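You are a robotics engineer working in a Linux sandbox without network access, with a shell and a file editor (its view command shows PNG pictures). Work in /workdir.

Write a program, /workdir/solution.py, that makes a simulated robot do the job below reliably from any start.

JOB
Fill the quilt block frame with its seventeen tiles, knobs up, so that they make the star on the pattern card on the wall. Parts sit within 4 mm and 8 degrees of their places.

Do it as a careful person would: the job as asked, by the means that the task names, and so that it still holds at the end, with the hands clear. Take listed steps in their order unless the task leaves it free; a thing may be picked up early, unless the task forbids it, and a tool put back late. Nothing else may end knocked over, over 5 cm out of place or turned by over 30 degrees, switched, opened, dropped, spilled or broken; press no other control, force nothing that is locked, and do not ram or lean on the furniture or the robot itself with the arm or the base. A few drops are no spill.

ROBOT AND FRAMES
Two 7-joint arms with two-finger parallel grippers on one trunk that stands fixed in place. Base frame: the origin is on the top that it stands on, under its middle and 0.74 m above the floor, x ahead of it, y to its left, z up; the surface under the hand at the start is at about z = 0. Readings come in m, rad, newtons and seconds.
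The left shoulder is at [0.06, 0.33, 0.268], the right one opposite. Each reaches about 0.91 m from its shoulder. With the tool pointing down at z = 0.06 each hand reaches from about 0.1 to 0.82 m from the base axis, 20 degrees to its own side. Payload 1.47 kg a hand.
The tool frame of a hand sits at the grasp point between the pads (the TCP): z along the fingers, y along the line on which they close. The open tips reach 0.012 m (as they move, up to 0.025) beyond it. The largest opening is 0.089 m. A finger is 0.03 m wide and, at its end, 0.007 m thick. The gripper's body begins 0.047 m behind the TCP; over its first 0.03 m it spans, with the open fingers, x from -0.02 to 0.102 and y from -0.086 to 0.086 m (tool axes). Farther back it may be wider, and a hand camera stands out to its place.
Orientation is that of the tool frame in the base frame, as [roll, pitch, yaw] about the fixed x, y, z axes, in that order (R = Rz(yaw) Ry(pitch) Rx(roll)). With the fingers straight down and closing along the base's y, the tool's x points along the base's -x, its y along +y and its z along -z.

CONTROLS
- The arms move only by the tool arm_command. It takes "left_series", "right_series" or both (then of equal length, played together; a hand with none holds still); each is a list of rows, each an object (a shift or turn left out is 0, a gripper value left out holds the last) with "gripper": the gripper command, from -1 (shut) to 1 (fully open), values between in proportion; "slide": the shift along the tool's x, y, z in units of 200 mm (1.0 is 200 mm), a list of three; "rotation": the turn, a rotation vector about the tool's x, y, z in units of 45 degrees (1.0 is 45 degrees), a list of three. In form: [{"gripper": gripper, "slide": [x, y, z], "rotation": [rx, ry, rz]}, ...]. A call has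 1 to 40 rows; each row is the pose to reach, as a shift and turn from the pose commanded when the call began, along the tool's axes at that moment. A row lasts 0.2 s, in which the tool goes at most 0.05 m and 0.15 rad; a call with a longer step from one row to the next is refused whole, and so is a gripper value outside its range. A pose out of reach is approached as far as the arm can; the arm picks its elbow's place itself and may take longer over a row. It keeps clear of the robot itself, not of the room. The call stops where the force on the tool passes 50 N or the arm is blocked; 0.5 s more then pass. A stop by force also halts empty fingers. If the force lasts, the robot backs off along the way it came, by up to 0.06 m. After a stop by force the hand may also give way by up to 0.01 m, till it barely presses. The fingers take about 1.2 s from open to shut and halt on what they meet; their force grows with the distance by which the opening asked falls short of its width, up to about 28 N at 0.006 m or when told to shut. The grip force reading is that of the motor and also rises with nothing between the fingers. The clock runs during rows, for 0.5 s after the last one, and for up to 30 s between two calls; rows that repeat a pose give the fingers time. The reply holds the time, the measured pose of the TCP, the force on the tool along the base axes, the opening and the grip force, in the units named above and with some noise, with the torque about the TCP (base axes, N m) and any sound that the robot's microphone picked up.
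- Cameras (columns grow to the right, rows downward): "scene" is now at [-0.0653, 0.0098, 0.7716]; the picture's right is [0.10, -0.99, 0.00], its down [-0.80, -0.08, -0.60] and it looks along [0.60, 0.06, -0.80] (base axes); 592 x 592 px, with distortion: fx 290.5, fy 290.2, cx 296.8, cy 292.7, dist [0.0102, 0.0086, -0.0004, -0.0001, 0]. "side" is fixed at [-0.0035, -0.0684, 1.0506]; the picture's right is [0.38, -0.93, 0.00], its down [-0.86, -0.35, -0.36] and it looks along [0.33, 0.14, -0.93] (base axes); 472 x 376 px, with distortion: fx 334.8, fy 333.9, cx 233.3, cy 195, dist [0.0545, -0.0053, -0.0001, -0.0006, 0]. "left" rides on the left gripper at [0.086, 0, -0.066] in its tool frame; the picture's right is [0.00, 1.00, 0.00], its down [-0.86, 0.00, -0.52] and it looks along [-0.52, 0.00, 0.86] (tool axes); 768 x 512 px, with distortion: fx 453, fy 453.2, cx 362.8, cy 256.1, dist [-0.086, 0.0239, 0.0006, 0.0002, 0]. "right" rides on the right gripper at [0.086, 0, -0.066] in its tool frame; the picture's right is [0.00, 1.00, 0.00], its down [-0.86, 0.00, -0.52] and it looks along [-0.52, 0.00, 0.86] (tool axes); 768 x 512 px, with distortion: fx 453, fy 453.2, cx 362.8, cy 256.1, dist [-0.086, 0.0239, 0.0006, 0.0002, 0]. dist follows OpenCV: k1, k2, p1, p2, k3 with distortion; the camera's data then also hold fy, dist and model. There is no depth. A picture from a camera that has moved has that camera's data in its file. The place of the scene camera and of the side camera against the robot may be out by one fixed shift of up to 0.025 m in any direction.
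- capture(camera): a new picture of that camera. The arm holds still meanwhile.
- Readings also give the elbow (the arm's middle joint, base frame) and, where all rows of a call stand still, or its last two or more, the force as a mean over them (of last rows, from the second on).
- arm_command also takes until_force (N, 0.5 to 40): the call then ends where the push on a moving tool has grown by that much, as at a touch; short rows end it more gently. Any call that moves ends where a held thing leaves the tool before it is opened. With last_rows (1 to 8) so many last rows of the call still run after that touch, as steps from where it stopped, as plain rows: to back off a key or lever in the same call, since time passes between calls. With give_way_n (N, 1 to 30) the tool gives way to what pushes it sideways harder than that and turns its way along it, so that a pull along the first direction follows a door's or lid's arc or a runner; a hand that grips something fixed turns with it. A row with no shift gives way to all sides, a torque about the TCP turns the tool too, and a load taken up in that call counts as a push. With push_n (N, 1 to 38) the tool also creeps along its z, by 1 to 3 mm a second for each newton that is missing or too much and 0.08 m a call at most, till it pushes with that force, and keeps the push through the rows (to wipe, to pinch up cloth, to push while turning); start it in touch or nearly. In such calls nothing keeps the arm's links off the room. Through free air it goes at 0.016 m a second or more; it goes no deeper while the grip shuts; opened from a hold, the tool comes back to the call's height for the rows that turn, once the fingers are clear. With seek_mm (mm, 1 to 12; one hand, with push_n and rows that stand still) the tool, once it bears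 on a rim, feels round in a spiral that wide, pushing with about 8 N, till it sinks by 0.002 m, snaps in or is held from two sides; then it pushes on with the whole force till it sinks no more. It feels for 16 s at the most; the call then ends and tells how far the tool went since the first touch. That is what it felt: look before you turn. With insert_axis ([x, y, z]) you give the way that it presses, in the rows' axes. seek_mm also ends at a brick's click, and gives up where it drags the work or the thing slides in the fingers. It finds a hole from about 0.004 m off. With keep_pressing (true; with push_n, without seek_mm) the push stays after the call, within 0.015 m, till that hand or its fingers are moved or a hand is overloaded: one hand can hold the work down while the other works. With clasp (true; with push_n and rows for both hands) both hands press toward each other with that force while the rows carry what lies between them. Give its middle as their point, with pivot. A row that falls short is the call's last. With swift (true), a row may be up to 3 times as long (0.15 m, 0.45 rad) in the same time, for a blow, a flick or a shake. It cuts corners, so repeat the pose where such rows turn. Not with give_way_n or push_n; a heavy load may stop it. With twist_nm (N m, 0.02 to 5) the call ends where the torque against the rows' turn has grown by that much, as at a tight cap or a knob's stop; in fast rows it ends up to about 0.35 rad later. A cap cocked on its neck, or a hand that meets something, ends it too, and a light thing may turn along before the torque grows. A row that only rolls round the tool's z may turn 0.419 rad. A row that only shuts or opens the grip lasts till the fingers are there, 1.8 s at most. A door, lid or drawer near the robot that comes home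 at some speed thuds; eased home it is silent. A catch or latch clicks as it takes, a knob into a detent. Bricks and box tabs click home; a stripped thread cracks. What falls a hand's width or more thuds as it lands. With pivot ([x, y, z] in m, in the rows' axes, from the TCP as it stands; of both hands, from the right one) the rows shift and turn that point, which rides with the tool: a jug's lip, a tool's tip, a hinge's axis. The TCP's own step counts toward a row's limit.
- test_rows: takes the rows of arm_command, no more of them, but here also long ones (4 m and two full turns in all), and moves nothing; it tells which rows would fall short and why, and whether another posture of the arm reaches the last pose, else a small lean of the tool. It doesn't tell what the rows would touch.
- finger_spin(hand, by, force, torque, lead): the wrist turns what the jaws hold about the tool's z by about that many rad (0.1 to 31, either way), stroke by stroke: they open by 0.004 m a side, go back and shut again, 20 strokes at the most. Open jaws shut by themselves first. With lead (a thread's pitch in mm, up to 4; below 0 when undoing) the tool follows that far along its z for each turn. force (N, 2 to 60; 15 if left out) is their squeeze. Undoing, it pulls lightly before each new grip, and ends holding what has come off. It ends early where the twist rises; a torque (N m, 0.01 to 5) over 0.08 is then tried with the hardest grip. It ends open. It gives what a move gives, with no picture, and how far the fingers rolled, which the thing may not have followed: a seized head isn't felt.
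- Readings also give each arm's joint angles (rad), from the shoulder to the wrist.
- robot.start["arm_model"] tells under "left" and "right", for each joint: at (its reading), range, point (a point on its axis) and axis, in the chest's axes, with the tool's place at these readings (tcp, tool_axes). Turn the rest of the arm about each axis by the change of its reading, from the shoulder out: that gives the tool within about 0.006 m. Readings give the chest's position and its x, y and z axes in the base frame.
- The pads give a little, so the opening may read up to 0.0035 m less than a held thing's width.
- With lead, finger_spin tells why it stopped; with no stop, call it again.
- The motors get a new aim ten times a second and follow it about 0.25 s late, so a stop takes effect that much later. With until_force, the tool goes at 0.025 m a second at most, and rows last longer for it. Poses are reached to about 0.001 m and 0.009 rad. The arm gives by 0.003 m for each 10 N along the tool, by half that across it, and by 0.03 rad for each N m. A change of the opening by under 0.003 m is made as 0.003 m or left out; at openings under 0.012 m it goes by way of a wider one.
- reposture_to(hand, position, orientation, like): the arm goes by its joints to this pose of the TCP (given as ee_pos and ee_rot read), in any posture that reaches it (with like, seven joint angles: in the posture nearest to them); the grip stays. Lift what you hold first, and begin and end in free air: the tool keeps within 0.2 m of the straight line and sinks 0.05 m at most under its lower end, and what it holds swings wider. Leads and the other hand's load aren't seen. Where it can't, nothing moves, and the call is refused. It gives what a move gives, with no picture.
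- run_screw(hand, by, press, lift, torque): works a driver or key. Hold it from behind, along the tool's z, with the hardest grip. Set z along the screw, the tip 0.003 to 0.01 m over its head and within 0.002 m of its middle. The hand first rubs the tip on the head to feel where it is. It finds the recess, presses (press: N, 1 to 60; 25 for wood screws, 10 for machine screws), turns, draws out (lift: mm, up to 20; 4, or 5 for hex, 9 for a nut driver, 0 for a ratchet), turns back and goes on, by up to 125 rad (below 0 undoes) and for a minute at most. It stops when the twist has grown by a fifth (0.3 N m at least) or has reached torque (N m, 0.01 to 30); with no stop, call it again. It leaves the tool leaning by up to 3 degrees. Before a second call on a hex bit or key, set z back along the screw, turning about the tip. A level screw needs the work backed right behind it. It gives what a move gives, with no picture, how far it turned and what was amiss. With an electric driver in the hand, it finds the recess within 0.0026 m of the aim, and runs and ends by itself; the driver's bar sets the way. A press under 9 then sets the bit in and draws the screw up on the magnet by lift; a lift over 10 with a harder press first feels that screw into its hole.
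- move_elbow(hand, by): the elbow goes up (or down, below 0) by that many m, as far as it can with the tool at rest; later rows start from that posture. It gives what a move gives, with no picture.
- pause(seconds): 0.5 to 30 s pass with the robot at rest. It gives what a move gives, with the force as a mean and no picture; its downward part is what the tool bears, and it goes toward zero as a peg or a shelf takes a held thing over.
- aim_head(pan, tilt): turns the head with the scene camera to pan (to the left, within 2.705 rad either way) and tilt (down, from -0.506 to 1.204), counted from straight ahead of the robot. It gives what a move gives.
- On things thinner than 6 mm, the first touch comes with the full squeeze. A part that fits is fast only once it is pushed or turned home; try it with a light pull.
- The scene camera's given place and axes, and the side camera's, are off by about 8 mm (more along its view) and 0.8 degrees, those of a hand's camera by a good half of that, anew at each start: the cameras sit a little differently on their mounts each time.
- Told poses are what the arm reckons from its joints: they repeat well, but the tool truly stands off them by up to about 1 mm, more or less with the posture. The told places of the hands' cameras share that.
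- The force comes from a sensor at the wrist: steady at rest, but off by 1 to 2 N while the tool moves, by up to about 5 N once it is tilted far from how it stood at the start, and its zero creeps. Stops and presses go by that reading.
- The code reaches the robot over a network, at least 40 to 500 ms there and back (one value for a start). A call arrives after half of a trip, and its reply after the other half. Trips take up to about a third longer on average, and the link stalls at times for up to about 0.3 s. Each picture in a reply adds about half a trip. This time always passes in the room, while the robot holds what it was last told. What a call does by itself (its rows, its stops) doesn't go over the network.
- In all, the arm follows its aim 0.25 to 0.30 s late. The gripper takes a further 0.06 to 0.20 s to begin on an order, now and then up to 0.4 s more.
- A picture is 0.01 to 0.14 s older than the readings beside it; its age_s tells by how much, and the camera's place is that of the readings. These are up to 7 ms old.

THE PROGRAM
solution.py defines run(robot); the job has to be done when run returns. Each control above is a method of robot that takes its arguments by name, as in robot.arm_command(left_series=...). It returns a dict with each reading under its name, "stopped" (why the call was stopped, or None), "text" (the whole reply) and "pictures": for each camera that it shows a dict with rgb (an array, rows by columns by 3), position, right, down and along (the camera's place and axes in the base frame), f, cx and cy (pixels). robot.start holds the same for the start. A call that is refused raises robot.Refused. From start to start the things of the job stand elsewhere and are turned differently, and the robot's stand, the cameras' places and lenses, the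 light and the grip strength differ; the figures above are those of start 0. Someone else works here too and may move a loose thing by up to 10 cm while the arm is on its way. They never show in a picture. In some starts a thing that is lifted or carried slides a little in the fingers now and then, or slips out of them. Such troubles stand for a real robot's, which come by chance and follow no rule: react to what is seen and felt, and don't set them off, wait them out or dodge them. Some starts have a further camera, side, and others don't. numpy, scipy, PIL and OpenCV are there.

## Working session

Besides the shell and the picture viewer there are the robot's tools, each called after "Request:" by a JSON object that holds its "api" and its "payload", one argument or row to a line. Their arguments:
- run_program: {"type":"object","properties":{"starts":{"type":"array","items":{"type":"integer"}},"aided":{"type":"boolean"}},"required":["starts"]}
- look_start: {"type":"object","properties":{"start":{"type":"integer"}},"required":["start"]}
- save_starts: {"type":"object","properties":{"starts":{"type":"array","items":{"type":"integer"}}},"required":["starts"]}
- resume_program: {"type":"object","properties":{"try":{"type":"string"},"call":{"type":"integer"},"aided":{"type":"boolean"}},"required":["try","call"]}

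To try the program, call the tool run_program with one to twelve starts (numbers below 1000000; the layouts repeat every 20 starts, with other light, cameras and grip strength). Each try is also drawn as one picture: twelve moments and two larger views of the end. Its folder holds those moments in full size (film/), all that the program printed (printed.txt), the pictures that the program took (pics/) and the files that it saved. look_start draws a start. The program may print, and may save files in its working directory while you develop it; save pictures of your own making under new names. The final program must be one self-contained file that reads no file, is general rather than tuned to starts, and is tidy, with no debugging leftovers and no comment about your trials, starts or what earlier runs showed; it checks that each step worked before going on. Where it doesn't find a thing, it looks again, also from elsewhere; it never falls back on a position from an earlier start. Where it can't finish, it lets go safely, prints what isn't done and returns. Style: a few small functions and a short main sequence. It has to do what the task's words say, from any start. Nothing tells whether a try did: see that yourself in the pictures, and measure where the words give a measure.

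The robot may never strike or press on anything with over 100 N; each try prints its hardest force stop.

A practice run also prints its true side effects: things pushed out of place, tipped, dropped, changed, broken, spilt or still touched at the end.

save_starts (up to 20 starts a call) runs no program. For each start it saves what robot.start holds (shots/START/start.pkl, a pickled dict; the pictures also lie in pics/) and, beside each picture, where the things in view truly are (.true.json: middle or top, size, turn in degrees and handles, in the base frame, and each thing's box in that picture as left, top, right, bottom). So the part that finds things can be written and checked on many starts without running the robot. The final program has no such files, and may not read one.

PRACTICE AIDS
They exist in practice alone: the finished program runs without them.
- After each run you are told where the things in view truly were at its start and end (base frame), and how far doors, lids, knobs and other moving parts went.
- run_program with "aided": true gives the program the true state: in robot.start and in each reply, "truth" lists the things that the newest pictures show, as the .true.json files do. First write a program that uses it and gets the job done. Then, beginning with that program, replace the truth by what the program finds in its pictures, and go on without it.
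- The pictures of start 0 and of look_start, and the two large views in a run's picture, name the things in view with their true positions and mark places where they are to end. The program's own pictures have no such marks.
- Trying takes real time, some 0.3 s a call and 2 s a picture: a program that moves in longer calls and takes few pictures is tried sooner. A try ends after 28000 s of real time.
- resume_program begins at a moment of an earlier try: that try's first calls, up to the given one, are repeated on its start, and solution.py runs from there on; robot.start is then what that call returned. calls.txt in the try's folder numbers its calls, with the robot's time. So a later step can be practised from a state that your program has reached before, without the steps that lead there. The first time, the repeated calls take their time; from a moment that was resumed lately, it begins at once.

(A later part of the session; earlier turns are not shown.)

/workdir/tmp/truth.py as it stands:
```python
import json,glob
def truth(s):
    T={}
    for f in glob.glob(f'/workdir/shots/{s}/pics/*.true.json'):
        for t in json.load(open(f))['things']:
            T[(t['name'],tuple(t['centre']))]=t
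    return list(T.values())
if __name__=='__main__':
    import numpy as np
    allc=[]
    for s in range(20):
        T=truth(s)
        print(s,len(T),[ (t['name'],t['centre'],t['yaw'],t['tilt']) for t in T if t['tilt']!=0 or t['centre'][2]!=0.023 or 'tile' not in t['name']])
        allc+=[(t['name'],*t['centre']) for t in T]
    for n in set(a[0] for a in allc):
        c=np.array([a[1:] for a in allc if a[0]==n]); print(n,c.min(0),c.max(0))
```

Request:
{"api": "look_start", "payload": {
  "start": 8
}}

```text
clock: 0.0
left_ee_pos: [0.4103, 0.2146, 0.3217]
left_ee_rot: [3.142, 0.0, 3.142]
left_wrist_force: [0.0, 0.0, 0.0]
left_ft_torque: [0.0, 0.0, 0.0]
left_grip_width: 0.0888
left_finger_force: 0.1
left_joint angles: [0.651, -0.391, -0.272, 2.142, -0.105, 1.379, -2.723]
left_elbow: [0.017, 0.381, 0.558]
right_ee_pos: [0.424, -0.1862, 0.2995]
right_ee_rot: [-3.14, 0.0, 3.14]
right_wrist_force: [0.0, 0.0, 0.0]
right_ft_torque: [0.0, 0.0, 0.0]
right_grip_width: 0.0888
right_finger_force: 0.0
right_joint angles: [1.419, -0.489, -0.848, 2.122, -0.368, 1.374, -2.431]
right_elbow: [0.0831, -0.442, 0.5432]
chest position: [-0.0001, 0.0001, 0.2677]
chest axes: [[1.0, -0.0004, 0.0], [0.0004, 1.0, 0.0], [0.0, 0.0, 1.0]]
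head pan, tilt: [0.014, 0.918]
pictures: runs/002_start8/pics/000_scene.png, runs/002_start8/pics/000_right.png, runs/002_start8/pics/000_left.png, runs/002_start8/pics/000_side.png
```

```bash
cd /workdir; python3 -c "
import pickle,cv2,numpy as np
ims=[]
for s in [13,8,3,17]:
    d=pickle.load(open(f'shots/{s}/start.pkl','rb'))
    p=d['pictures']
    ims.append(np.hstack([p['right']['rgb'],p['left']['rgb']]))
cv2.imwrite('tmp/m0.png',np.vstack(ims[:3])[:,:,::-1])
d=pickle.load(open(f'shots/8/start.pkl','rb'))
cv2.imwrite('tmp/m1.png',cv2.resize(d['pictures']['scene']['rgb'][150:250,220:380],None,fx=6,fy=6,interpolation=cv2.INTER_CUBIC)[:,:,::-1])
"; python3 -c "
import sys; sys.path.insert(0,'tmp')
from truth import *
from collections import Counter
for s in range(20): print(s,Counter(t['name'] for t in truth(s)))
"
```

```text
0 Counter({'small square tile': 4, 'large triangle tile': 4, 'blue triangle tile': 4, 'red triangle tile': 3, 'large square tile': 1})
1 Counter({'small square tile': 4, 'large triangle tile': 4, 'blue triangle tile': 4, 'red triangle tile': 3, 'large square tile': 1})
2 Counter({'small square tile': 4, 'large triangle tile': 4, 'blue triangle tile': 4, 'red triangle tile': 3, 'large square tile': 1})
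3 Counter({'small square tile': 4, 'large triangle tile': 4, 'blue triangle tile': 4, 'red triangle tile': 3, 'large square tile': 1})
4 Counter({'small square tile': 4, 'large triangle tile': 4, 'blue triangle tile': 4, 'red triangle tile': 3, 'large square tile': 1})
5 Counter({'small square tile': 4, 'large triangle tile': 4, 'blue triangle tile': 4, 'red triangle tile': 3, 'large square tile': 1})
6 Counter({'small square tile': 4, 'large triangle tile': 4, 'blue triangle tile': 4, 'red triangle tile': 3, 'large square tile': 1})
7 Counter({'small square tile': 4, 'large triangle tile': 4, 'blue triangle tile': 4, 'red triangle tile': 3, 'large square tile': 1})
8 Counter({'small square tile': 4, 'large triangle tile': 4, 'blue triangle tile': 4, 'red triangle tile': 3, 'large square tile': 1})
9 Counter({'small square tile': 4, 'large triangle tile': 4, 'blue triangle tile': 4, 'red triangle tile': 3, 'large square tile': 1})
10 Counter({'small square tile': 4, 'large triangle tile': 4, 'blue triangle tile': 4, 'red triangle tile': 3, 'large square tile': 1})
11 Counter({'small square tile': 4, 'large triangle tile': 4, 'blue triangle tile': 4, 'red triangle tile': 3, 'large square tile': 1})
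12 Counter({'small square tile': 4, 'large triangle tile': 4, 'blue triangle tile': 4, 'red triangle tile': 3, 'large square tile': 1})
13 Counter({'small square tile': 4, 'large triangle tile': 4, 'blue triangle tile': 4, 'red triangle tile': 3, 'large square tile': 1})
14 Counter({'small square tile': 4, 'large triangle tile': 4, 'blue triangle tile': 4, 'red triangle tile': 3, 'large square tile': 1})
15 Counter({'small square tile': 4, 'large triangle tile': 4, 'blue triangle tile': 4, 'red triangle tile': 3, 'large square tile': 1})
16 Counter({'small square tile': 4, 'large triangle tile': 4, 'blue triangle tile': 4, 'red triangle tile': 3, 'large square tile': 1})
17 Counter({'small square tile': 4, 'large triangle tile': 4, 'blue triangle tile': 4, 'red triangle tile': 3, 'large square tile': 1})
18 Counter({'small square tile': 4, 'large triangle tile': 4, 'blue triangle tile': 4, 'red triangle tile': 3, 'large square tile': 1})
19 Counter({'small square tile': 4, 'large triangle tile': 4, 'blue triangle tile': 4, 'red triangle tile': 3, 'large square tile': 1})
```

View /workdir/tmp/m0.png

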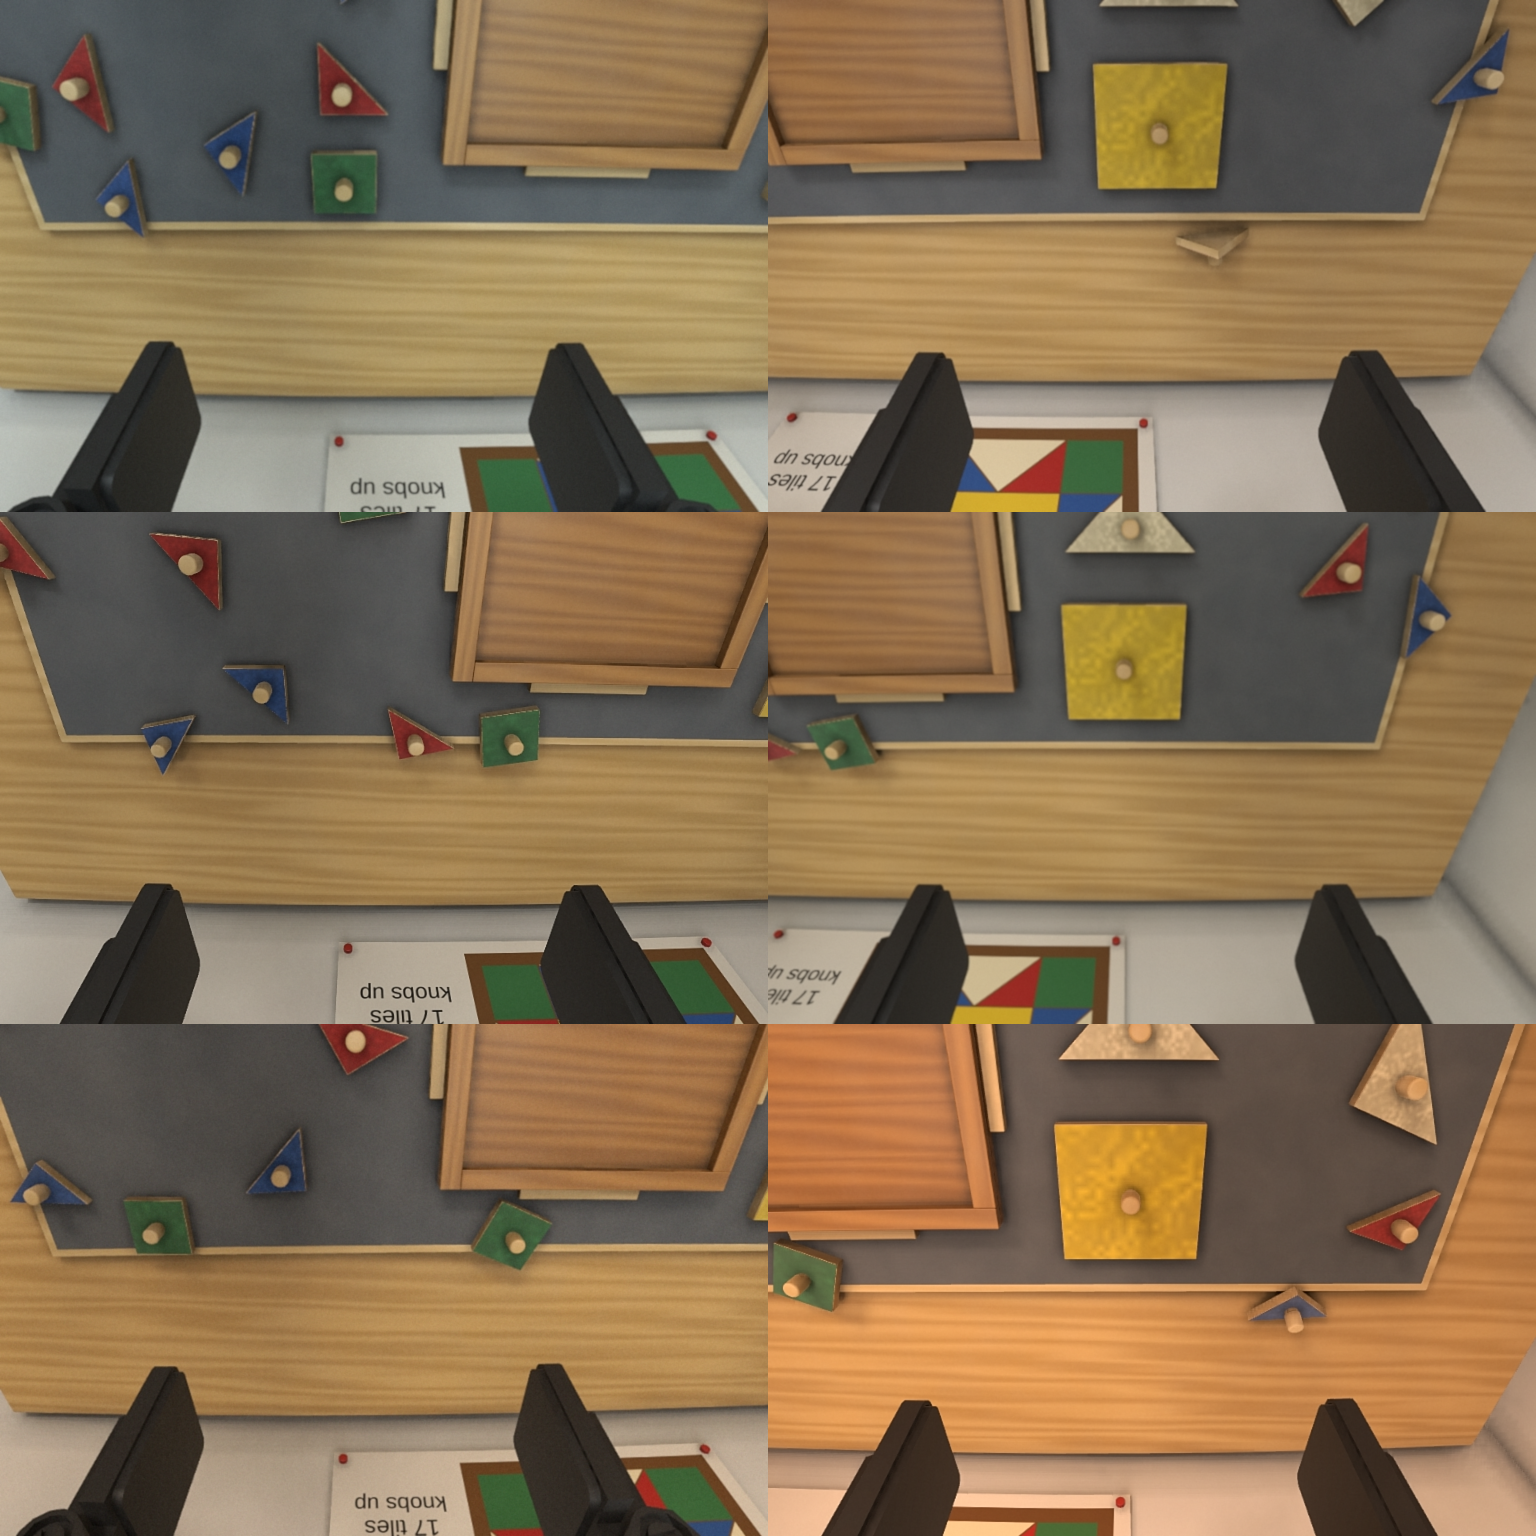

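View /workdir/tmp/m1.png

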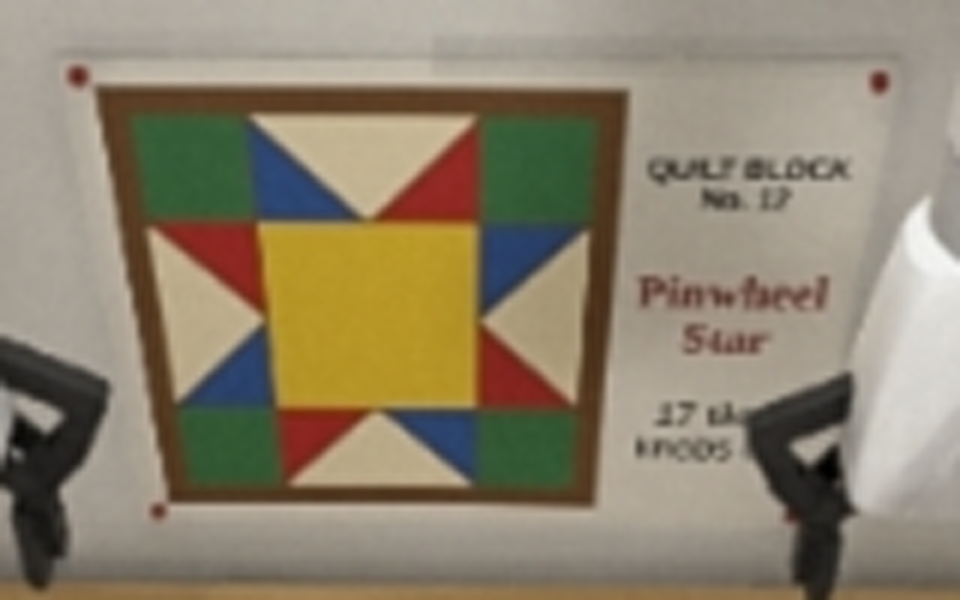

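```bash
cd /workdir; cat > solution.py <<'E'
import numpy as np, pickle, time
from scipy.spatial.transform import Rotation as Rot

def down(yaw): return Rot.from_euler('xyz',[np.pi,0,yaw]).as_matrix()
def pose(r,h): return np.array(r[h+'_ee_pos']),Rot.from_euler('xyz',r[h+'_ee_rot']).as_matrix()
def run(robot):
    st={'r':robot.start}
    print([a for a in dir(robot) if not a.startswith('_')])
    log=[]
    def move(h,p,R,g=None,**kw):
        p0,R0=pose(st['r'],h)
        d=R0.T@(np.array(p)-p0); rv=Rot.from_matrix(R0.T@R).as_rotvec()
        n=int(max(np.linalg.norm(d)/0.045,np.linalg.norm(rv)/0.14))+1
        rows=[{'slide':list(d*(i+1)/n/0.2),'rotation':list(rv*(i+1)/n/(np.pi/4))} for i in range(n)]
        if g is not None:
            for r in rows: r['gripper']=g
        t=time.time()
        r=robot.arm_command(**{h+'_series':rows},**kw); st['r']=r
        p1,R1=pose(r,h)
        print(h,'err',np.round((p1-p)*1000,2),np.round(Rot.from_matrix(R1@R.T).as_rotvec(),4),r['stopped'],list(r['pictures']),round(time.time()-t,2),r['clock'],r[h+'_joint angles'])
        return r
    def cap(h):
        t=time.time()
        r=robot.capture(camera=h); log.append(dict(r)); print('cap',time.time()-t, list(r.keys()))
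        return r
    r=move('right',[0.33,-0.33,0.3],down(np.pi*0.75))
    print(r['text'])
    r=move('left',[0.33,0.33,0.3],down(np.pi*0.75))
    print(r['text'])
    r=cap('left'); print(r['text']); print(r.get('truth'))
    cap('right'); cap('scene')
    r=robot.test_rows(left_series=[{'rotation':[0,0,2]},{'rotation':[0,0,4]},{'rotation':[0,0,6]}]); print(r)
    r=robot.test_rows(left_series=[{'rotation':[0,0,-2]},{'rotation':[0,0,-4]}]); print(r)
    pickle.dump(log,open('log.pkl','wb'))
E
```

```text
(no output)
```

Request:
{"api": "run_program", "payload": {
  "starts": [0],
  "aided": true
}}

```text
start 0: the program ran to its end; ended at 7 s after 7 calls; force stops 0; side effects: pressed on wall spare s with the arm or base; picture: runs/003_start0/film.png
truly, at the start (base frame, m): large square tile middle [0.481, 0.193, 0.023], turned 110.0 degrees; small square tile middle [0.475, -0.19, 0.023], turned -90.0 degrees; large triangle tile middle [0.346, 0.215, 0.023], turned -45.0 degrees; blue triangle tile middle [0.41, 0.461, 0.023], turned 13.0 degrees; red triangle tile middle [0.507, 0.322, 0.023], turned 150.0 degrees; small square tile middle [0.421, -0.433, 0.023], turned 59.0 degrees; large triangle tile middle [0.219, 0.197, 0.023], turned -30.0 degrees; blue triangle tile middle [0.517, -0.304, 0.023], turned -71.0 degrees; red triangle tile middle [0.397, -0.182, 0.023], turned 90.0 degrees; small square tile middle [0.238, -0.19, 0.023], turned -90.0 degrees; large triangle tile middle [0.36, 0.338, 0.023], turned -152.0 degrees; blue triangle tile middle [0.323, -0.177, 0.023], turned 0.0 degrees; red triangle tile middle [0.289, -0.283, 0.023], turned -38.0 degrees; small square tile middle [0.219, -0.389, 0.023], turned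 43.0 degrees; large triangle tile middle [0.168, 0.438, 0.013], turned 124.0 degrees; blue triangle tile middle [0.327, -0.388, 0.023], turned -90.0 degrees
truly, at the end (base frame, m): large square tile middle [0.481, 0.193, 0.023], turned 110.0 degrees; small square tile middle [0.475, -0.19, 0.023], turned -90.0 degrees; large triangle tile middle [0.346, 0.215, 0.023], turned -45.0 degrees; blue triangle tile middle [0.41, 0.461, 0.023], turned 13.0 degrees; red triangle tile middle [0.507, 0.322, 0.023], turned 150.0 degrees; small square tile middle [0.421, -0.433, 0.023], turned 59.0 degrees; large triangle tile middle [0.219, 0.197, 0.023], turned -30.0 degrees; blue triangle tile middle [0.517, -0.304, 0.023], turned -71.0 degrees; red triangle tile middle [0.397, -0.182, 0.023], turned 90.0 degrees; small square tile middle [0.238, -0.19, 0.023], turned -90.0 degrees; large triangle tile middle [0.36, 0.338, 0.023], turned -152.0 degrees; blue triangle tile middle [0.323, -0.177, 0.023], turned 0.0 degrees; red triangle tile middle [0.289, -0.283, 0.023], turned -38.0 degrees; small square tile middle [0.219, -0.389, 0.023], turned 43.0 degrees; large triangle tile middle [0.168, 0.438, 0.013], turned 124.0 degrees; blue triangle tile middle [0.327, -0.388, 0.023], turned -90.0 degrees
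one, 'text': 'every row is in reach', 'every row is in reach': '', 'truth': [{'name': 'large square tile', 'centre': [0.481, 0.193, 0.023], 'size': [0.099, 0.099, 0.027], 'yaw': 110.0, 'tilt': 0, 'foot_top_z': [0.009, 0.036]}, {'name': 'small square tile', 'centre': [0.475, -0.19, 0.023], 'size': [0.049, 0.049, 0.027], 'yaw': -90.0, 'tilt': 0, 'foot_top_z': [0.009, 0.036]}, {'name': 'large triangle tile', 'centre': [0.346, 0.215, 0.023], 'size': [0.07, 0.07, 0.027], 'yaw': -45.0, 'tilt': 0, 'foot_top_z': [0.009, 0.036]}, {'name': 'blue triangle tile', 'centre': [0.41, 0.461, 0.023], 'size': [0.049, 0.049, 0.027], 'yaw': 13.0, 'tilt': 0, 'foot_top_z': [0.009, 0.036]}, {'name': 'red triangle tile', 'centre': [0.507, 0.322, 0.023], 'size': [0.049, 0.049, 0.027], 'yaw': 150.0, 'tilt': 0, 'foot_top_z': [0.009, 0.036]}, {'name': 'small square tile', 'centre': [0.421, -0.433, 0.023], 'size': [0.049, 0.049, 0.027], 'yaw': 59.0, 'tilt': 0, 'foot_top_z': [0.009, 0.036]}, {'name': 'large triangle tile', 'centre': [0.219, 0.197, 0.023], 'size': [0.07, 0.07, 0.027], 'yaw': -30.0, 'tilt': 0, 'foot_top_z': [0.009, 0.036]}, {'name': 'blue triangle tile', 'centre': [0.517, -0.304, 0.023], 'size': [0.049, 0.049, 0.027], 'yaw': -71.0, 'tilt': 0, 'foot_top_z': [0.009, 0.036]}, {'name': 'red triangle tile', 'centre': [0.397, -0.182, 0.023], 'size': [0.049, 0.049, 0.027], 'yaw': 90.0, 'tilt': 0, 'foot_top_z': [0.009, 0.036]}, {'name': 'small square tile', 'centre': [0.238, -0.19, 0.023], 'size': [0.049, 0.049, 0.027], 'yaw': -90.0, 'tilt': 0, 'foot_top_z': [0.009, 0.036]}, {'name': 'large triangle tile', 'centre': [0.36, 0.338, 0.023], 'size': [0.07, 0.07, 0.027], 'yaw': -152.0, 'tilt': 0, 'foot_top_z': [0.009, 0.036]}, {'name': 'blue triangle tile', 'centre': [0.323, -0.177, 0.023], 'size':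 [0.049, 0.049, 0.027], 'yaw': 0.0, 'tilt': 0, 'foot_top_z': [0.009, 0.036]}, {'name': 'red triangle tile', 'centre': [0.289, -0.283, 0.023], 'size': [0.049, 0.049, 0.027], 'yaw': -38.0, 'tilt': 0, 'foot_top_z': [0.009, 0.036]}, {'name': 'small square tile', 'centre': [0.219, -0.389, 0.023], 'size': [0.049, 0.049, 0.027], 'yaw': 43.0, 'tilt': 0, 'foot_top_z': [0.009, 0.036]}, {'name': 'large triangle tile', 'centre': [0.168, 0.438, 0.013], 'size': [0.07, 0.07, 0.027], 'yaw': 124.0, 'tilt': 21, 'foot_top_z': [-0.017, 0.043]}, {'name': 'blue triangle tile', 'centre': [0.327, -0.388, 0.023], 'size': [0.049, 0.049, 0.027], 'yaw': -90.0, 'tilt': 0, 'foot_top_z': [0.009, 0.036]}], 'pictures': {}}
```

```bash
cd /workdir; ls runs/003_start0 runs/003_start0/*/; cut -c1-400 runs/003_start0/printed.txt; cat runs/003_start0/calls.txt | cut -c1-200
```

```text
runs/003_start0:
calls.txt
film
film.png
log.pkl
pics
printed.txt
solution.py

runs/003_start0/film/:
00_0s.png
01_0s.png
02_7s.png
03_7s.png
04_7s.png
05_7s.png
06_7s.png
07_7s.png
08_7s.png
09_7s.png
10_7s.png
11_7s.png

runs/003_start0/pics/:
000_left.json
000_left.png
000_right.json
000_right.png
000_scene.json
000_scene.png
000_side.json
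000_side.png
004_left.json
004_left.png
005_right.json
005_right.png
006_scene.json
006_scene.png
['Refused', 'start']
right err [1.1 0.4 0.4] [ 0.0004 -0.0004  0.0028] None [] 1.27 2.6 [0.641, -0.826, -0.435, 2.435, -0.316, 1.489, -1.997]
clock: 2.6
left_ee_pos: [0.4248, 0.1837, 0.2865]
left_ee_rot: [3.14, 0.0, 3.14]
left_wrist_force: [0.1, 0.0, 0.3]
left_ft_torque: [0.0, 0.01, 0.0]
left_grip_width: 0.0889
left_finger_force: 0.0
left_joint angles: [0.679, -0.298, -0.262, 2.168, -0.08, 1.265, -2.691]
left_elbow: [0.0392, 0.3642, 0.5631]
right_ee_pos: [0.3311, -0.3296, 0.3004]
right_ee_rot: [3.141, 0.0, 2.359]
right_wrist_force: [0.0, -0.4, 0.4]
right_ft_torque: [0.06, -0.01, -0.01]
right_grip_width: 0.0889
right_finger_force: 0.0
right_joint angles: [0.641, -0.826, -0.435, 2.435, -0.316, 1.489, -1.997]
right_elbow: [-0.0739, -0.4569, 0.5019]
right joints allow a turn about the tool's z of: [6.283, -2.269]
chest position: [-0.0001, -0.0001, 0.2678]
chest axes: [[1.0, 0.0, 0.0], [0.0, 1.0, 0.0], [0.0, 0.0, 1.0]]
head pan, tilt: [0.103, 0.929]
left err [ 25.4 -15.1  13.9] [-0.0314 -0.0232  0.1466] stopped in row 6 (left hand): the arm was blocked (forearm on something outside); the commanded pose is now the measured one [] 2.14 6.6 [1.215, -1.025, -0.712, 2.325, -0.592, 1.648, -3.065]
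clock: 6.6
left_ee_pos: [0.3554, 0.3149, 0.3139]
left_ee_rot: [-3.133, 0.038, 2.503]
left_wrist_force: [0.2, 0.0, -0.2]
left_ft_torque: [0.01, 0.02, -0.01]
left_grip_width: 0.0889
left_finger_force: 0.1
left_joint angles: [1.215, -1.025, -0.712, 2.325, -0.592, 1.648, -3.065]
left_elbow: [0.0119, 0.5579, 0.4541]
right_ee_pos: [0.3311, -0.3296, 0.3004]
right_ee_rot: [3.14, 0.0, 2.359]
right_wrist_force: [-0.2, 0.0, 0.3]
right_ft_torque: [0.0, -0.04, 0.01]
right_grip_width: 0.0889
right_finger_force: 0.1
right_joint angles: [0.641, -0.827, -0.436, 2.435, -0.318, 1.487, -1.997]
right_elbow: [-0.0739, -0.4569, 0.5019]
left joints allow a turn about the tool's z of: [0.873, -6.283]
the left forearm leant on something, up to 438 N
chest position: [-0.0001, 0.0, 0.2678]
chest axes: [[1.0, 0.0001, 0.0], [-0.0001, 1.0, 0.0], [0.0, 0.0, 1.0]]
head pan, tilt: [0.103, 0.929]
hardest press of base, trunk or arm so far: 435 N
stops so far: 1
stopped in row 6 (left hand): the arm was blocked (forearm on something outside); the commanded pose is now the measured one
cap 0.8805093765258789 ['stopped', 'text', 'taken', 'truth', 'pictures']
taken
[{'name': 'large square tile', 'centre': [0.481, 0.193, 0.023], 'size': [0.099, 0.099, 0.027], 'yaw': 110.0, 'tilt': 0, 'foot_top_z': [0.009, 0.036]}, {'name': 'small square tile', 'centre': [0.475, -0.19, 0.023], 'size': [0.049, 0.049, 0.027], 'yaw': -90.0, 'tilt': 0, 'foot_top_z': [0.009, 0.036]}, {'name': 'large triangle tile', 'centre': [0.346, 0.215, 0.023], 'size': [0.07, 0.07, 0.027], 'yaw'
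cap 0.5705890655517578 ['stopped', 'text', 'taken', 'truth', 'pictures']
cap 0.5355021953582764 ['stopped', 'text', 'taken', 'truth', 'pictures']
{'stopped': None, 'text': "left hand would fall short: row 1, 2, 3 (row 1: the arm would meet the robot's body; short by 0.0 m and 0.646 rad; another posture of the arm reaches the last pose)", 'left hand would fall short': "row 1, 2, 3 (row 1: the arm would meet the robot's body; short by 0.0 m and 0.646 rad; another posture of the arm reaches the last pose)", 'truth': [{'name': 'large square til
{'stopped': None, 'text': 'every row is in reach', 'every row is in reach': '', 'truth': [{'name': 'large square tile', 'centre': [0.481, 0.193, 0.023], 'size': [0.099, 0.099, 0.027], 'yaw': 110.0, 'tilt': 0, 'foot_top_z': [0.009, 0.036]}, {'name': 'small square tile', 'centre': [0.475, -0.19, 0.023], 'size': [0.049, 0.049, 0.027], 'yaw': -90.0, 'tilt': 0, 'foot_top_z': [0.009, 0.036]}, {'name': '
1 2.6 s arm_command
2 6.6 s arm_command
3 6.6 s capture
4 6.7 s capture
5 6.9 s capture
6 7.0 s test_rows
7 7.3 s test_rows
```

View /workdir/runs/003_start0/film.png

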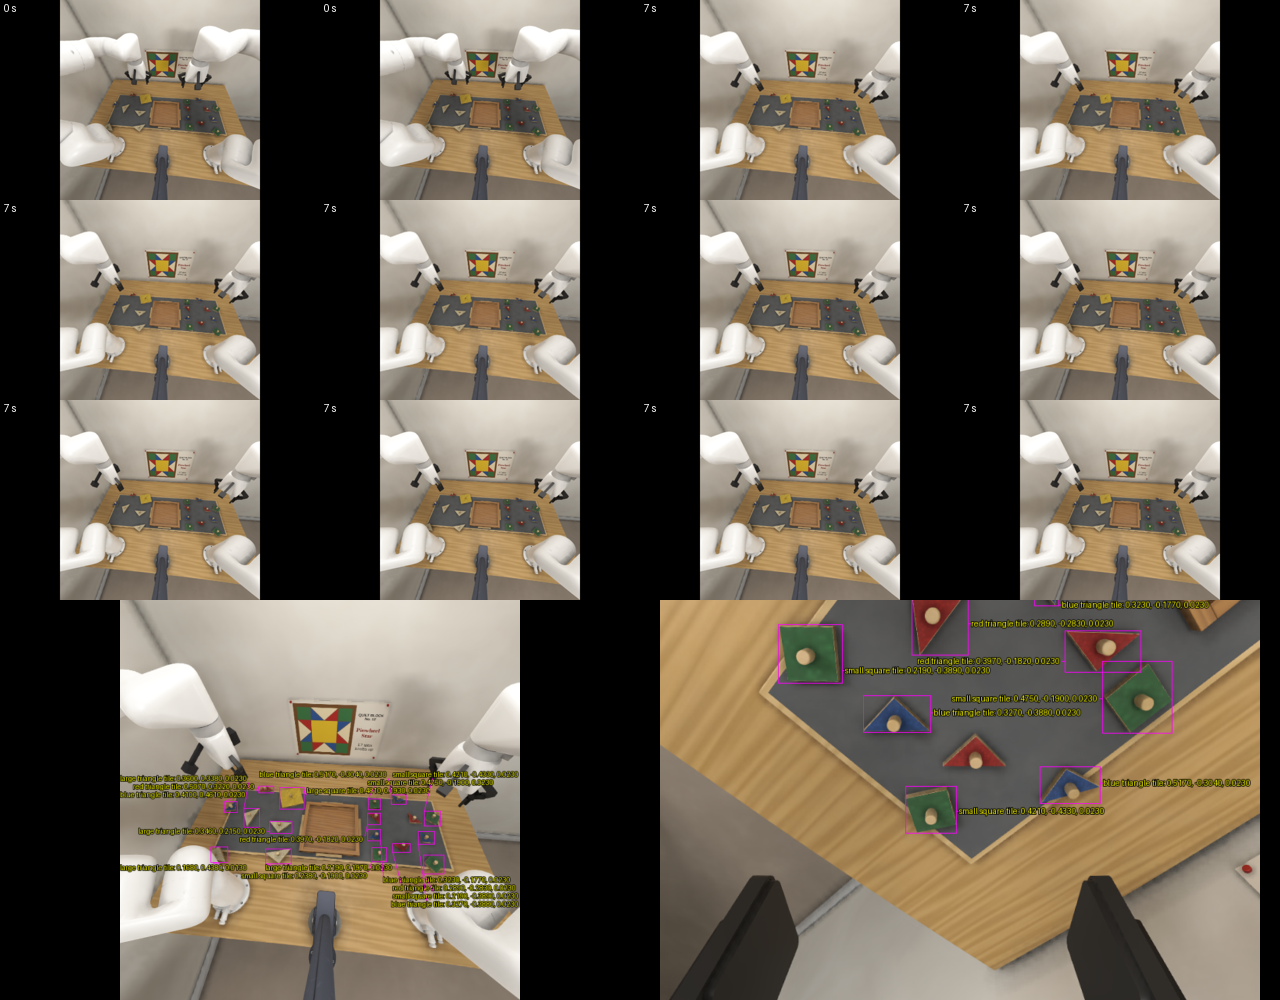

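```bash
cd /workdir; cat > tmp/geo.py <<'E'
import numpy as np, cv2, pickle
def proj(p,X):
    R=np.array([p['right'],p['down'],p['along']])
    c=(X-p['position'])@R.T
    x=c[...,0]/c[...,2]; y=c[...,1]/c[...,2]
    k1,k2,p1,p2,k3=p['dist']; r2=x*x+y*y
    s=1+k1*r2+k2*r2*r2+k3*r2**3
    u=x*s+2*p1*x*y+p2*(r2+2*x*x); v=y*s+p1*(r2+2*y*y)+2*p2*x*y
    bad=(c[...,2]<=0)|(r2>4)
    return np.stack([np.where(bad,-9,u*p['f']+p['cx']),v*p['fy']+p['cy']],-1)
def ortho(p,z,x0,x1,y0,y1,res):
    xs=np.arange(x1,x0,-res); ys=np.arange(y1,y0,-res)
    X=np.stack(list(np.meshgrid(xs,ys,indexing='ij'))+[np.full((len(xs),len(ys)),z)],-1)
    uv=proj(p,X).astype(np.float32)
    return cv2.remap(p['rgb'],uv[...,0],uv[...,1],cv2.INTER_LINEAR)
def grid(im,x1,y1,res,step=0.1):
    im=im.copy()
    for k in range(-20,21):
        r=int(round((x1-k*step)/res)); c=int(round((y1-k*step)/res))
        if 0<=r<im.shape[0]: im[r,::3]=(0,255,255); cv2.putText(im,'%.1f'%(k*step),(0,r),0,0.35,(255,0,0))
        if 0<=c<im.shape[1]: im[::3,c]=(0,255,255); cv2.putText(im,'%.1f'%(k*step),(c,10),0,0.35,(255,0,0))
    return im
E
python3 -c "
import sys; sys.path.insert(0,'tmp')
from geo import *
ims=[];im2=[]
for s in range(20):
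    d=pickle.load(open(f'shots/{s}/start.pkl','rb'))
    ims.append(grid(ortho(d['pictures']['scene'],0,-0.15,0.8,-0.9,0.9,0.004),0.8,0.9,0.004,0.2))
    im2.append(grid(ortho(d['pictures']['scene'],-0.74,-0.6,1.0,-1.9,1.0,0.008),1.0,1.0,0.008,0.2))
cv2.imwrite('tmp/m0.png',np.vstack([np.hstack(ims[i*4:i*4+4]) for i in range(5)])[:,:,::-1])
cv2.imwrite('tmp/m1.png',np.vstack([np.hstack(im2[i*4:i*4+4]) for i in range(5)])[:,:,::-1])
"
```

```text
(no output)
```

View /workdir/tmp/m0.png

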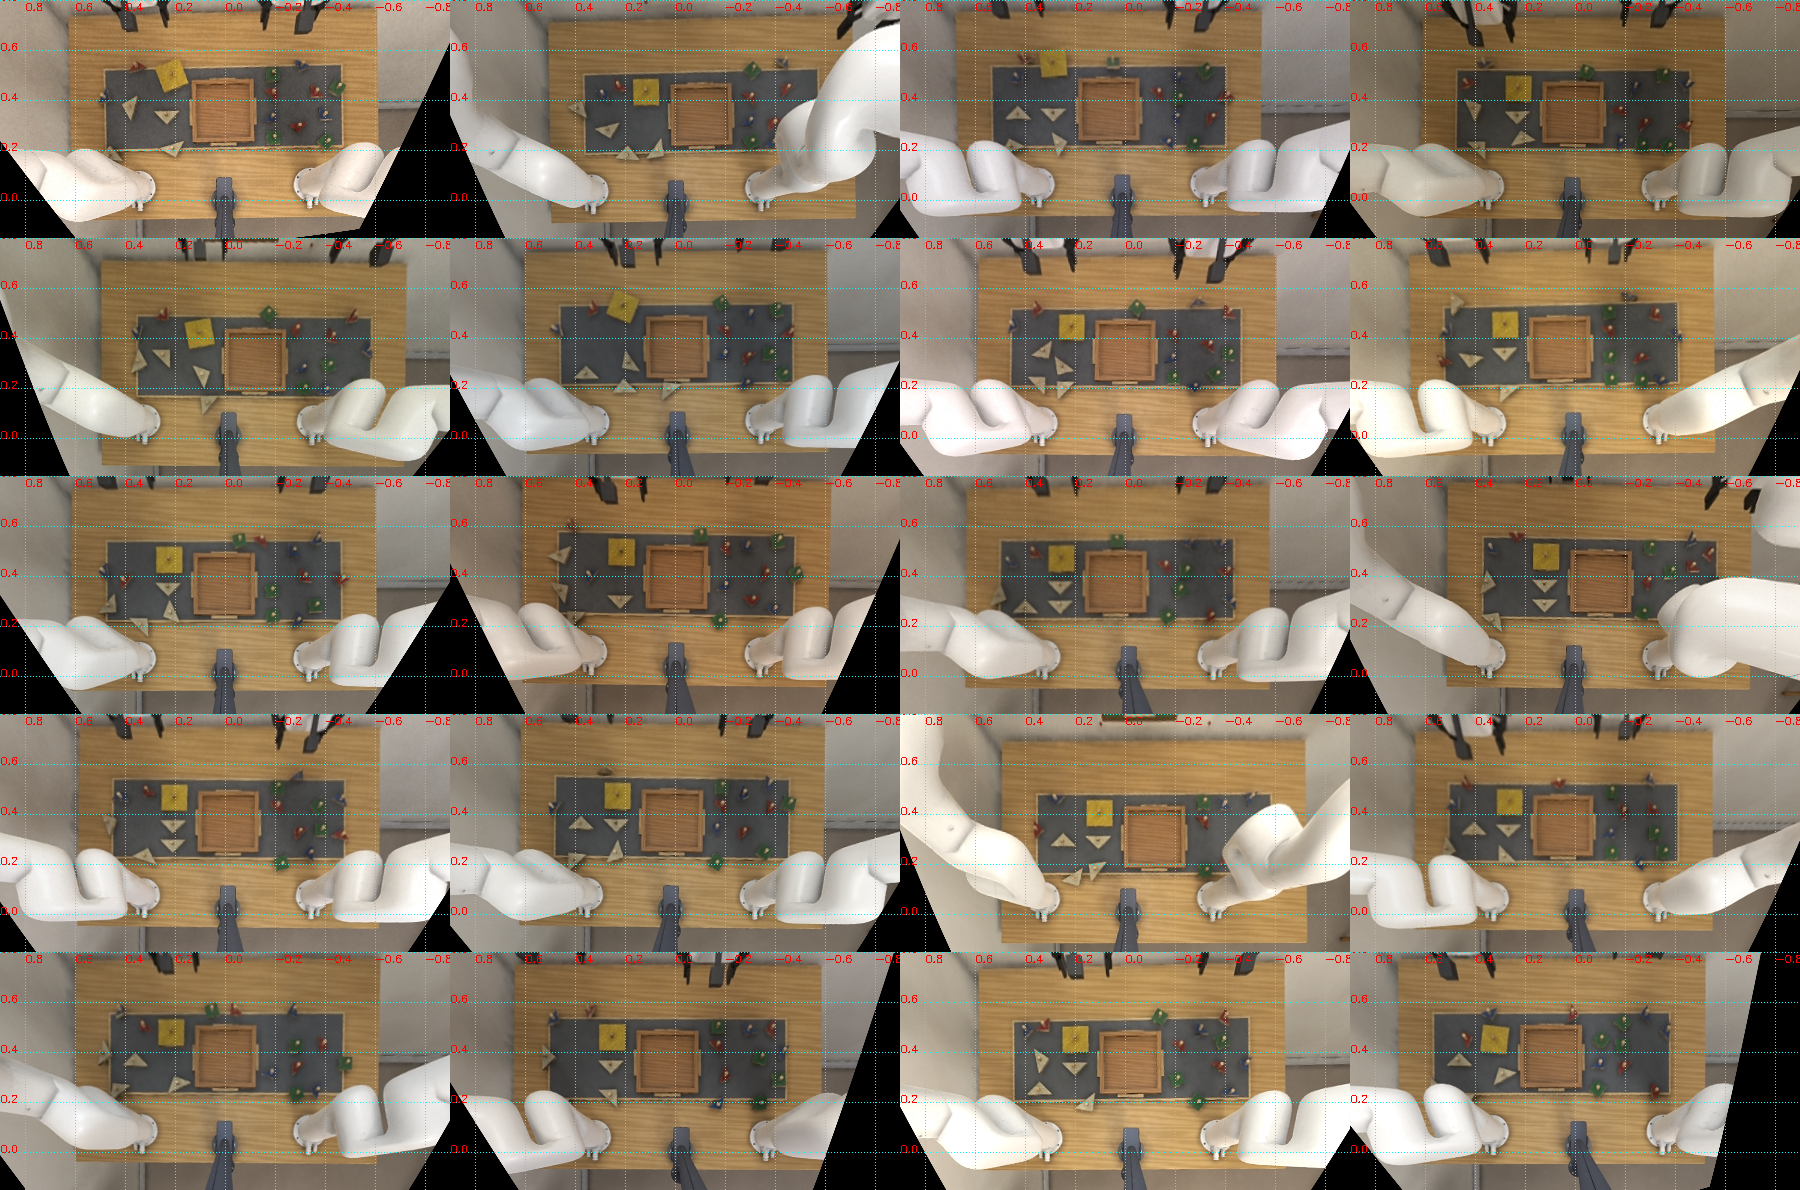

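View /workdir/tmp/m1.png

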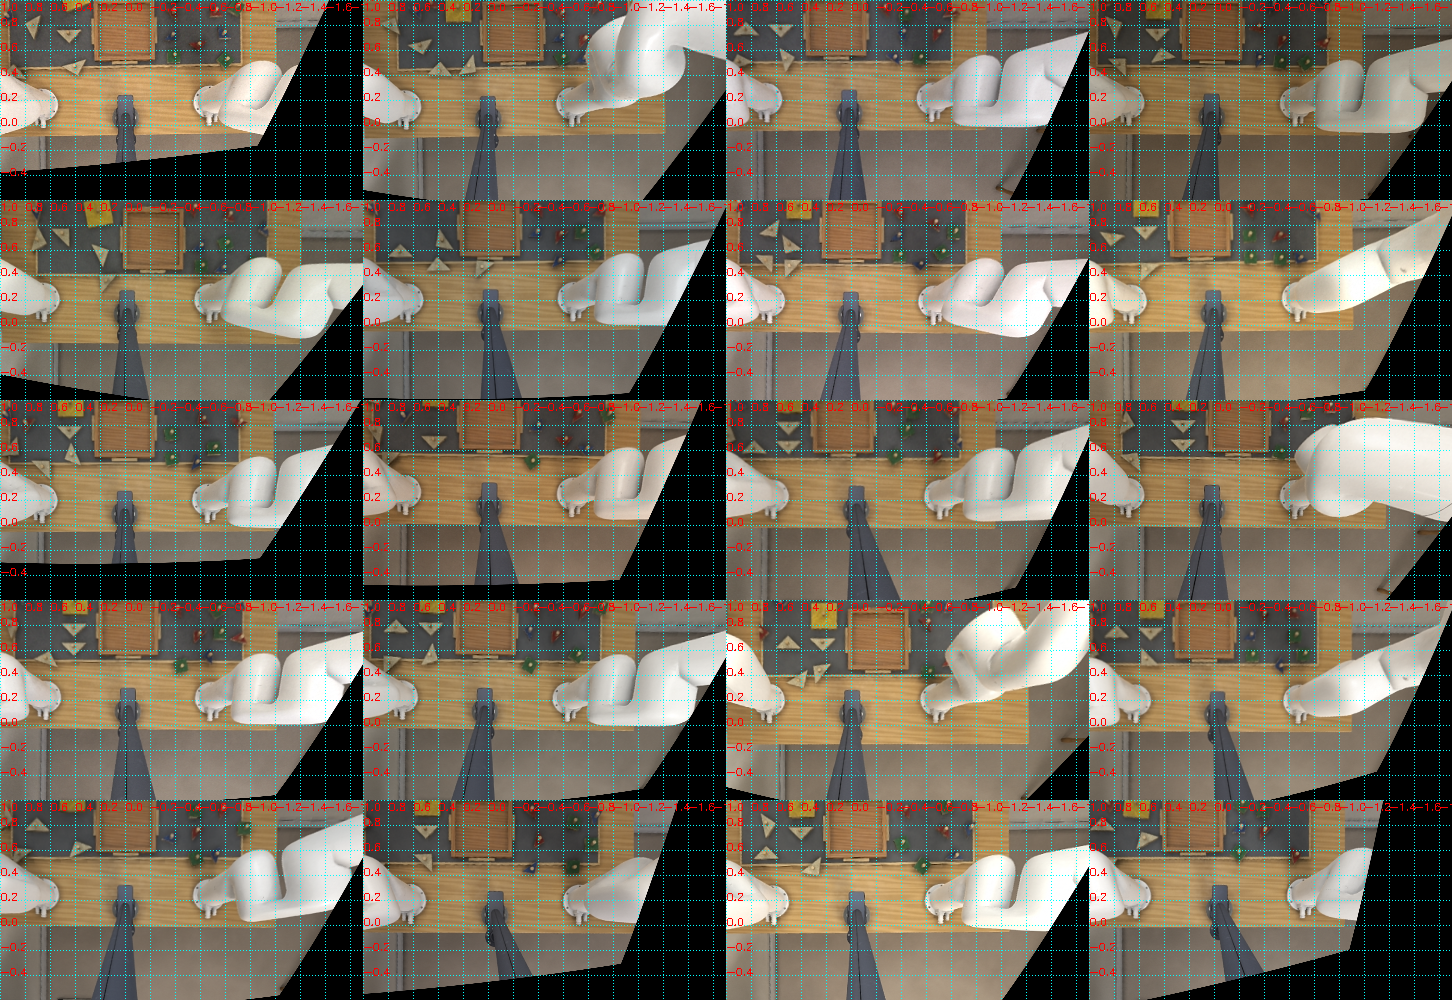

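```bash
cd /workdir; cat > tmp/kin.py <<'E'
import numpy as np, pickle, cv2
from scipy.spatial.transform import Rotation as Rot
def rot(v): return cv2.Rodrigues(np.asarray(v,float))[0]
def log(R): return Rot.from_matrix(R).as_rotvec()
def down(yaw): return Rot.from_euler('xyz',[np.pi,0,yaw]).as_matrix()
class Kin:
    def __init__(s,start,h):
        m=start['arm_model'][h]; C=np.array(start['chest axes']).T; c=np.array(start['chest position'])
        C=np.eye(3)
        s.at=np.array(m['at']); s.rng=np.array(m['range'])
        s.pt=np.array(m['point'])@C.T+c; s.ax=np.array(m['axis'])@C.T
        s.ax/=np.linalg.norm(s.ax,axis=1)[:,None]
        s.tcp=C@np.array(m['tcp'])+c; s.R=Rot.from_matrix(C@np.array(m['tool_axes']).T).as_matrix()
    def fk(s,q):
        R=np.eye(3); t=np.zeros(3); P=[];A=[]
        for i in range(7):
            P.append(R@s.pt[i]+t); A.append(R@s.ax[i])
            r=rot(s.ax[i]*(q[i]-s.at[i]))
            t=t+R@(s.pt[i]-r@s.pt[i]); R=R@r
        return R@s.tcp+t,R@s.R,np.array(P),np.array(A)
    def step(s,q,p,R,free=range(7)):
        free=list(free)
        p0,R0,P,A=s.fk(q)
        J=np.vstack([np.cross(A,p0-P).T,A.T])[:,free]
        e=np.r_[p-p0,log(R@R0.T)]
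        dq=np.zeros(7); dq[free]=np.linalg.solve(J.T@J+1e-5*np.eye(len(free)),J.T@e)
        return dq,np.linalg.norm(e)
    def ik(s,q,p,R,free=range(7),n=50):
        q=np.array(q,float)
        for _ in range(n):
            dq,e=s.step(q,p,R,free)
            if e<1e-5: break
            q+=dq*min(1,0.3/np.abs(dq).max())
        return q,e
    def follow(s,q,p,R,n=30):
        p0,R0,_,_=s.fk(q); w=log(R@R0.T)
        for i in range(1,n+1):
            q,e=s.ik(q,p0+(p-p0)*i/n,rot(w*i/n)@R0)
        return q
if __name__=='__main__':
    np.set_printoptions(precision=3,suppress=True,linewidth=150)
    d=pickle.load(open('/workdir/shots/0/start.pkl','rb'))
    k=Kin(d,'right')
    print(k.follow(k.at,np.array([.33,-.33,.3]),down(.75*np.pi)), '[0.641, -0.826, -0.435, 2.435, -0.316, 1.489, -1.997]')
    print(k.fk([0.641, -0.826, -0.435, 2.435, -0.316, 1.489, -1.997]))
    for h in ['left','right']:
        k=Kin(d,h); print(h); print(*k.fk(np.zeros(7)),sep='\n')
        y=.33 if h=='left' else -.33
        q=np.array([0,0,0,2,0,1.1,0])
        for r in [.3,.25,.2,.18,.16,.14,.4,.5,.6,.65,.7]:
            q,e=k.ik(np.array([0,0,0,2,0,1.1,0]),np.array([.06+r,y,.04]),down(0),[0,1,3,5,6]); print(r,q,e,k.fk(q)[2][3])
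E
python3 tmp/kin.py
```

```text
[ 0.649 -0.831 -0.44   2.435 -0.321  1.492 -1.988] [0.641, -0.826, -0.435, 2.435, -0.316, 1.489, -1.997]
(array([ 0.33, -0.33,  0.3 ]), array([[-0.71 ,  0.704, -0.001],
       [ 0.704,  0.71 , -0.   ],
       [ 0.   , -0.001, -1.   ]]), array([[ 0.06 , -0.33 ,  0.268],
       [ 0.06 , -0.33 ,  0.268],
       [-0.113, -0.459,  0.466],
       [-0.074, -0.457,  0.501],
       [ 0.26 , -0.357,  0.547],
       [ 0.26 , -0.357,  0.547],
       [ 0.331, -0.33 ,  0.45 ]]), array([[ 0.   ,  0.   ,  1.   ],
       [-0.598,  0.801,  0.   ],
       [-0.589, -0.44 ,  0.678],
       [-0.313,  0.898,  0.31 ],
       [ 0.932,  0.354, -0.083],
       [-0.355,  0.935,  0.   ],
       [-0.001, -0.   , -1.   ]]))
left
[-0.041  0.33   1.15 ]
[[-1. -0. -0.]
 [ 0. -1.  0.]
 [-0.  0.  1.]]
[[ 0.06   0.33   0.268]
 [ 0.06   0.33   0.268]
 [ 0.06   0.33   0.561]
 [ 0.112  0.33   0.561]
 [ 0.035  0.33   0.903]
 [ 0.035  0.33   0.903]
 [-0.041  0.33   1.   ]]
[[ 0.  0. -1.]
 [ 0.  1.  0.]
 [-0. -0. -1.]
 [ 0.  1. -0.]
 [-0. -0. -1.]
 [ 0.  1.  0.]
 [ 0. -0. -1.]]
0.3 [-0.001 -0.143  0.     2.852  0.     0.433 -0.001] 7.959232413741707e-05 [0.07  0.33  0.565]
0.25 [-0.001 -0.325  0.     3.02   0.     0.447 -0.001] 8.701061863849196e-05 [0.016 0.33  0.562]
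0.2 [-0.001 -0.586  0.     3.188  0.     0.539 -0.001] 9.74794350241589e-05 [-0.058  0.33   0.541]
0.18 [-0.001 -0.74   0.     3.258  0.     0.624 -0.001] 0.00010260295083463835 [-0.099  0.33   0.52 ]
0.16 [-0.002 -0.96   0.     3.332  0.     0.769 -0.001] 0.00010717145473845969 [-0.15   0.33   0.479]
0.14 [-0.002 -1.327  0.     3.417  0.     1.052 -0.002] 0.00010519767667069314 [-0.212  0.329  0.389]
0.4 [-0.001  0.138  0.     2.505  0.     0.498 -0.001] 6.89675250613277e-05 [0.152 0.33  0.551]
0.5 [-0.     0.391  0.     2.123  0.     0.627 -0.   ] 5.949510849157119e-05 [0.22  0.33  0.519]
0.6 [-0.     0.665  0.     1.664  0.     0.813 -0.   ] 4.7786568168282895e-05 [0.282 0.33  0.466]
0.65 [-0.     0.831  0.     1.371  0.     0.939 -0.   ] 3.9543497113728305e-05 [0.312 0.33  0.427]
0.7 [-0.     1.063  0.     0.953  0.     1.126 -0.   ] 2.6647370014074574e-05 [0.342 0.33  0.364]
right
[-0.041 -0.33   1.15 ]
[[-1.  0. -0.]
 [-0. -1.  0.]
 [-0.  0.  1.]]
[[ 0.06  -0.33   0.268]
 [ 0.06  -0.33   0.268]
 [ 0.06  -0.33   0.561]
 [ 0.112 -0.33   0.561]
 [ 0.035 -0.33   0.903]
 [ 0.035 -0.33   0.903]
 [-0.041 -0.33   1.   ]]
[[ 0.  0.  1.]
 [-0.  1.  0.]
 [-0. -0.  1.]
 [-0.  1. -0.]
 [-0.  0.  1.]
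 [-0.  1. -0.]
 [-0.  0.  1.]]
0.3 [-0.    -0.143  0.     2.852  0.     0.432 -0.   ] 5.775736034055612e-05 [ 0.07  -0.33   0.565]
0.25 [-0.    -0.325  0.     3.02   0.     0.446 -0.   ] 7.51012924407968e-05 [ 0.016 -0.33   0.562]
0.2 [-0.    -0.585  0.     3.189  0.     0.538 -0.   ] 9.6446099905358e-05 [-0.058 -0.33   0.541]
0.18 [-0.    -0.74   0.     3.258  0.     0.623 -0.   ] 0.00010672104216304566 [-0.099 -0.33   0.52 ]
0.16 [-0.    -0.959  0.     3.332  0.     0.769 -0.   ] 0.00011780775380999083 [-0.15  -0.33   0.479]
0.14 [-0.    -1.328  0.     3.417  0.     1.052 -0.   ] 0.00012634794736665066 [-0.212 -0.33   0.389]
0.4 [-0.     0.139  0.     2.506  0.     0.497 -0.   ] 2.8285323588738135e-05 [ 0.152 -0.33   0.551]
0.5 [-0.     0.391  0.     2.123  0.     0.627 -0.   ] 1.0548540287122877e-06 [ 0.22  -0.33   0.519]
0.6 [-0.     0.665  0.     1.664  0.     0.813 -0.   ] 2.679563529950304e-05 [ 0.282 -0.33   0.466]
0.65 [-0.     0.831  0.     1.371  0.     0.939 -0.   ] 4.197051316024079e-05 [ 0.312 -0.33   0.426]
0.7 [-0.     1.063  0.     0.953  0.     1.125 -0.   ] 5.980568992399415e-05 [ 0.342 -0.33   0.364]
```

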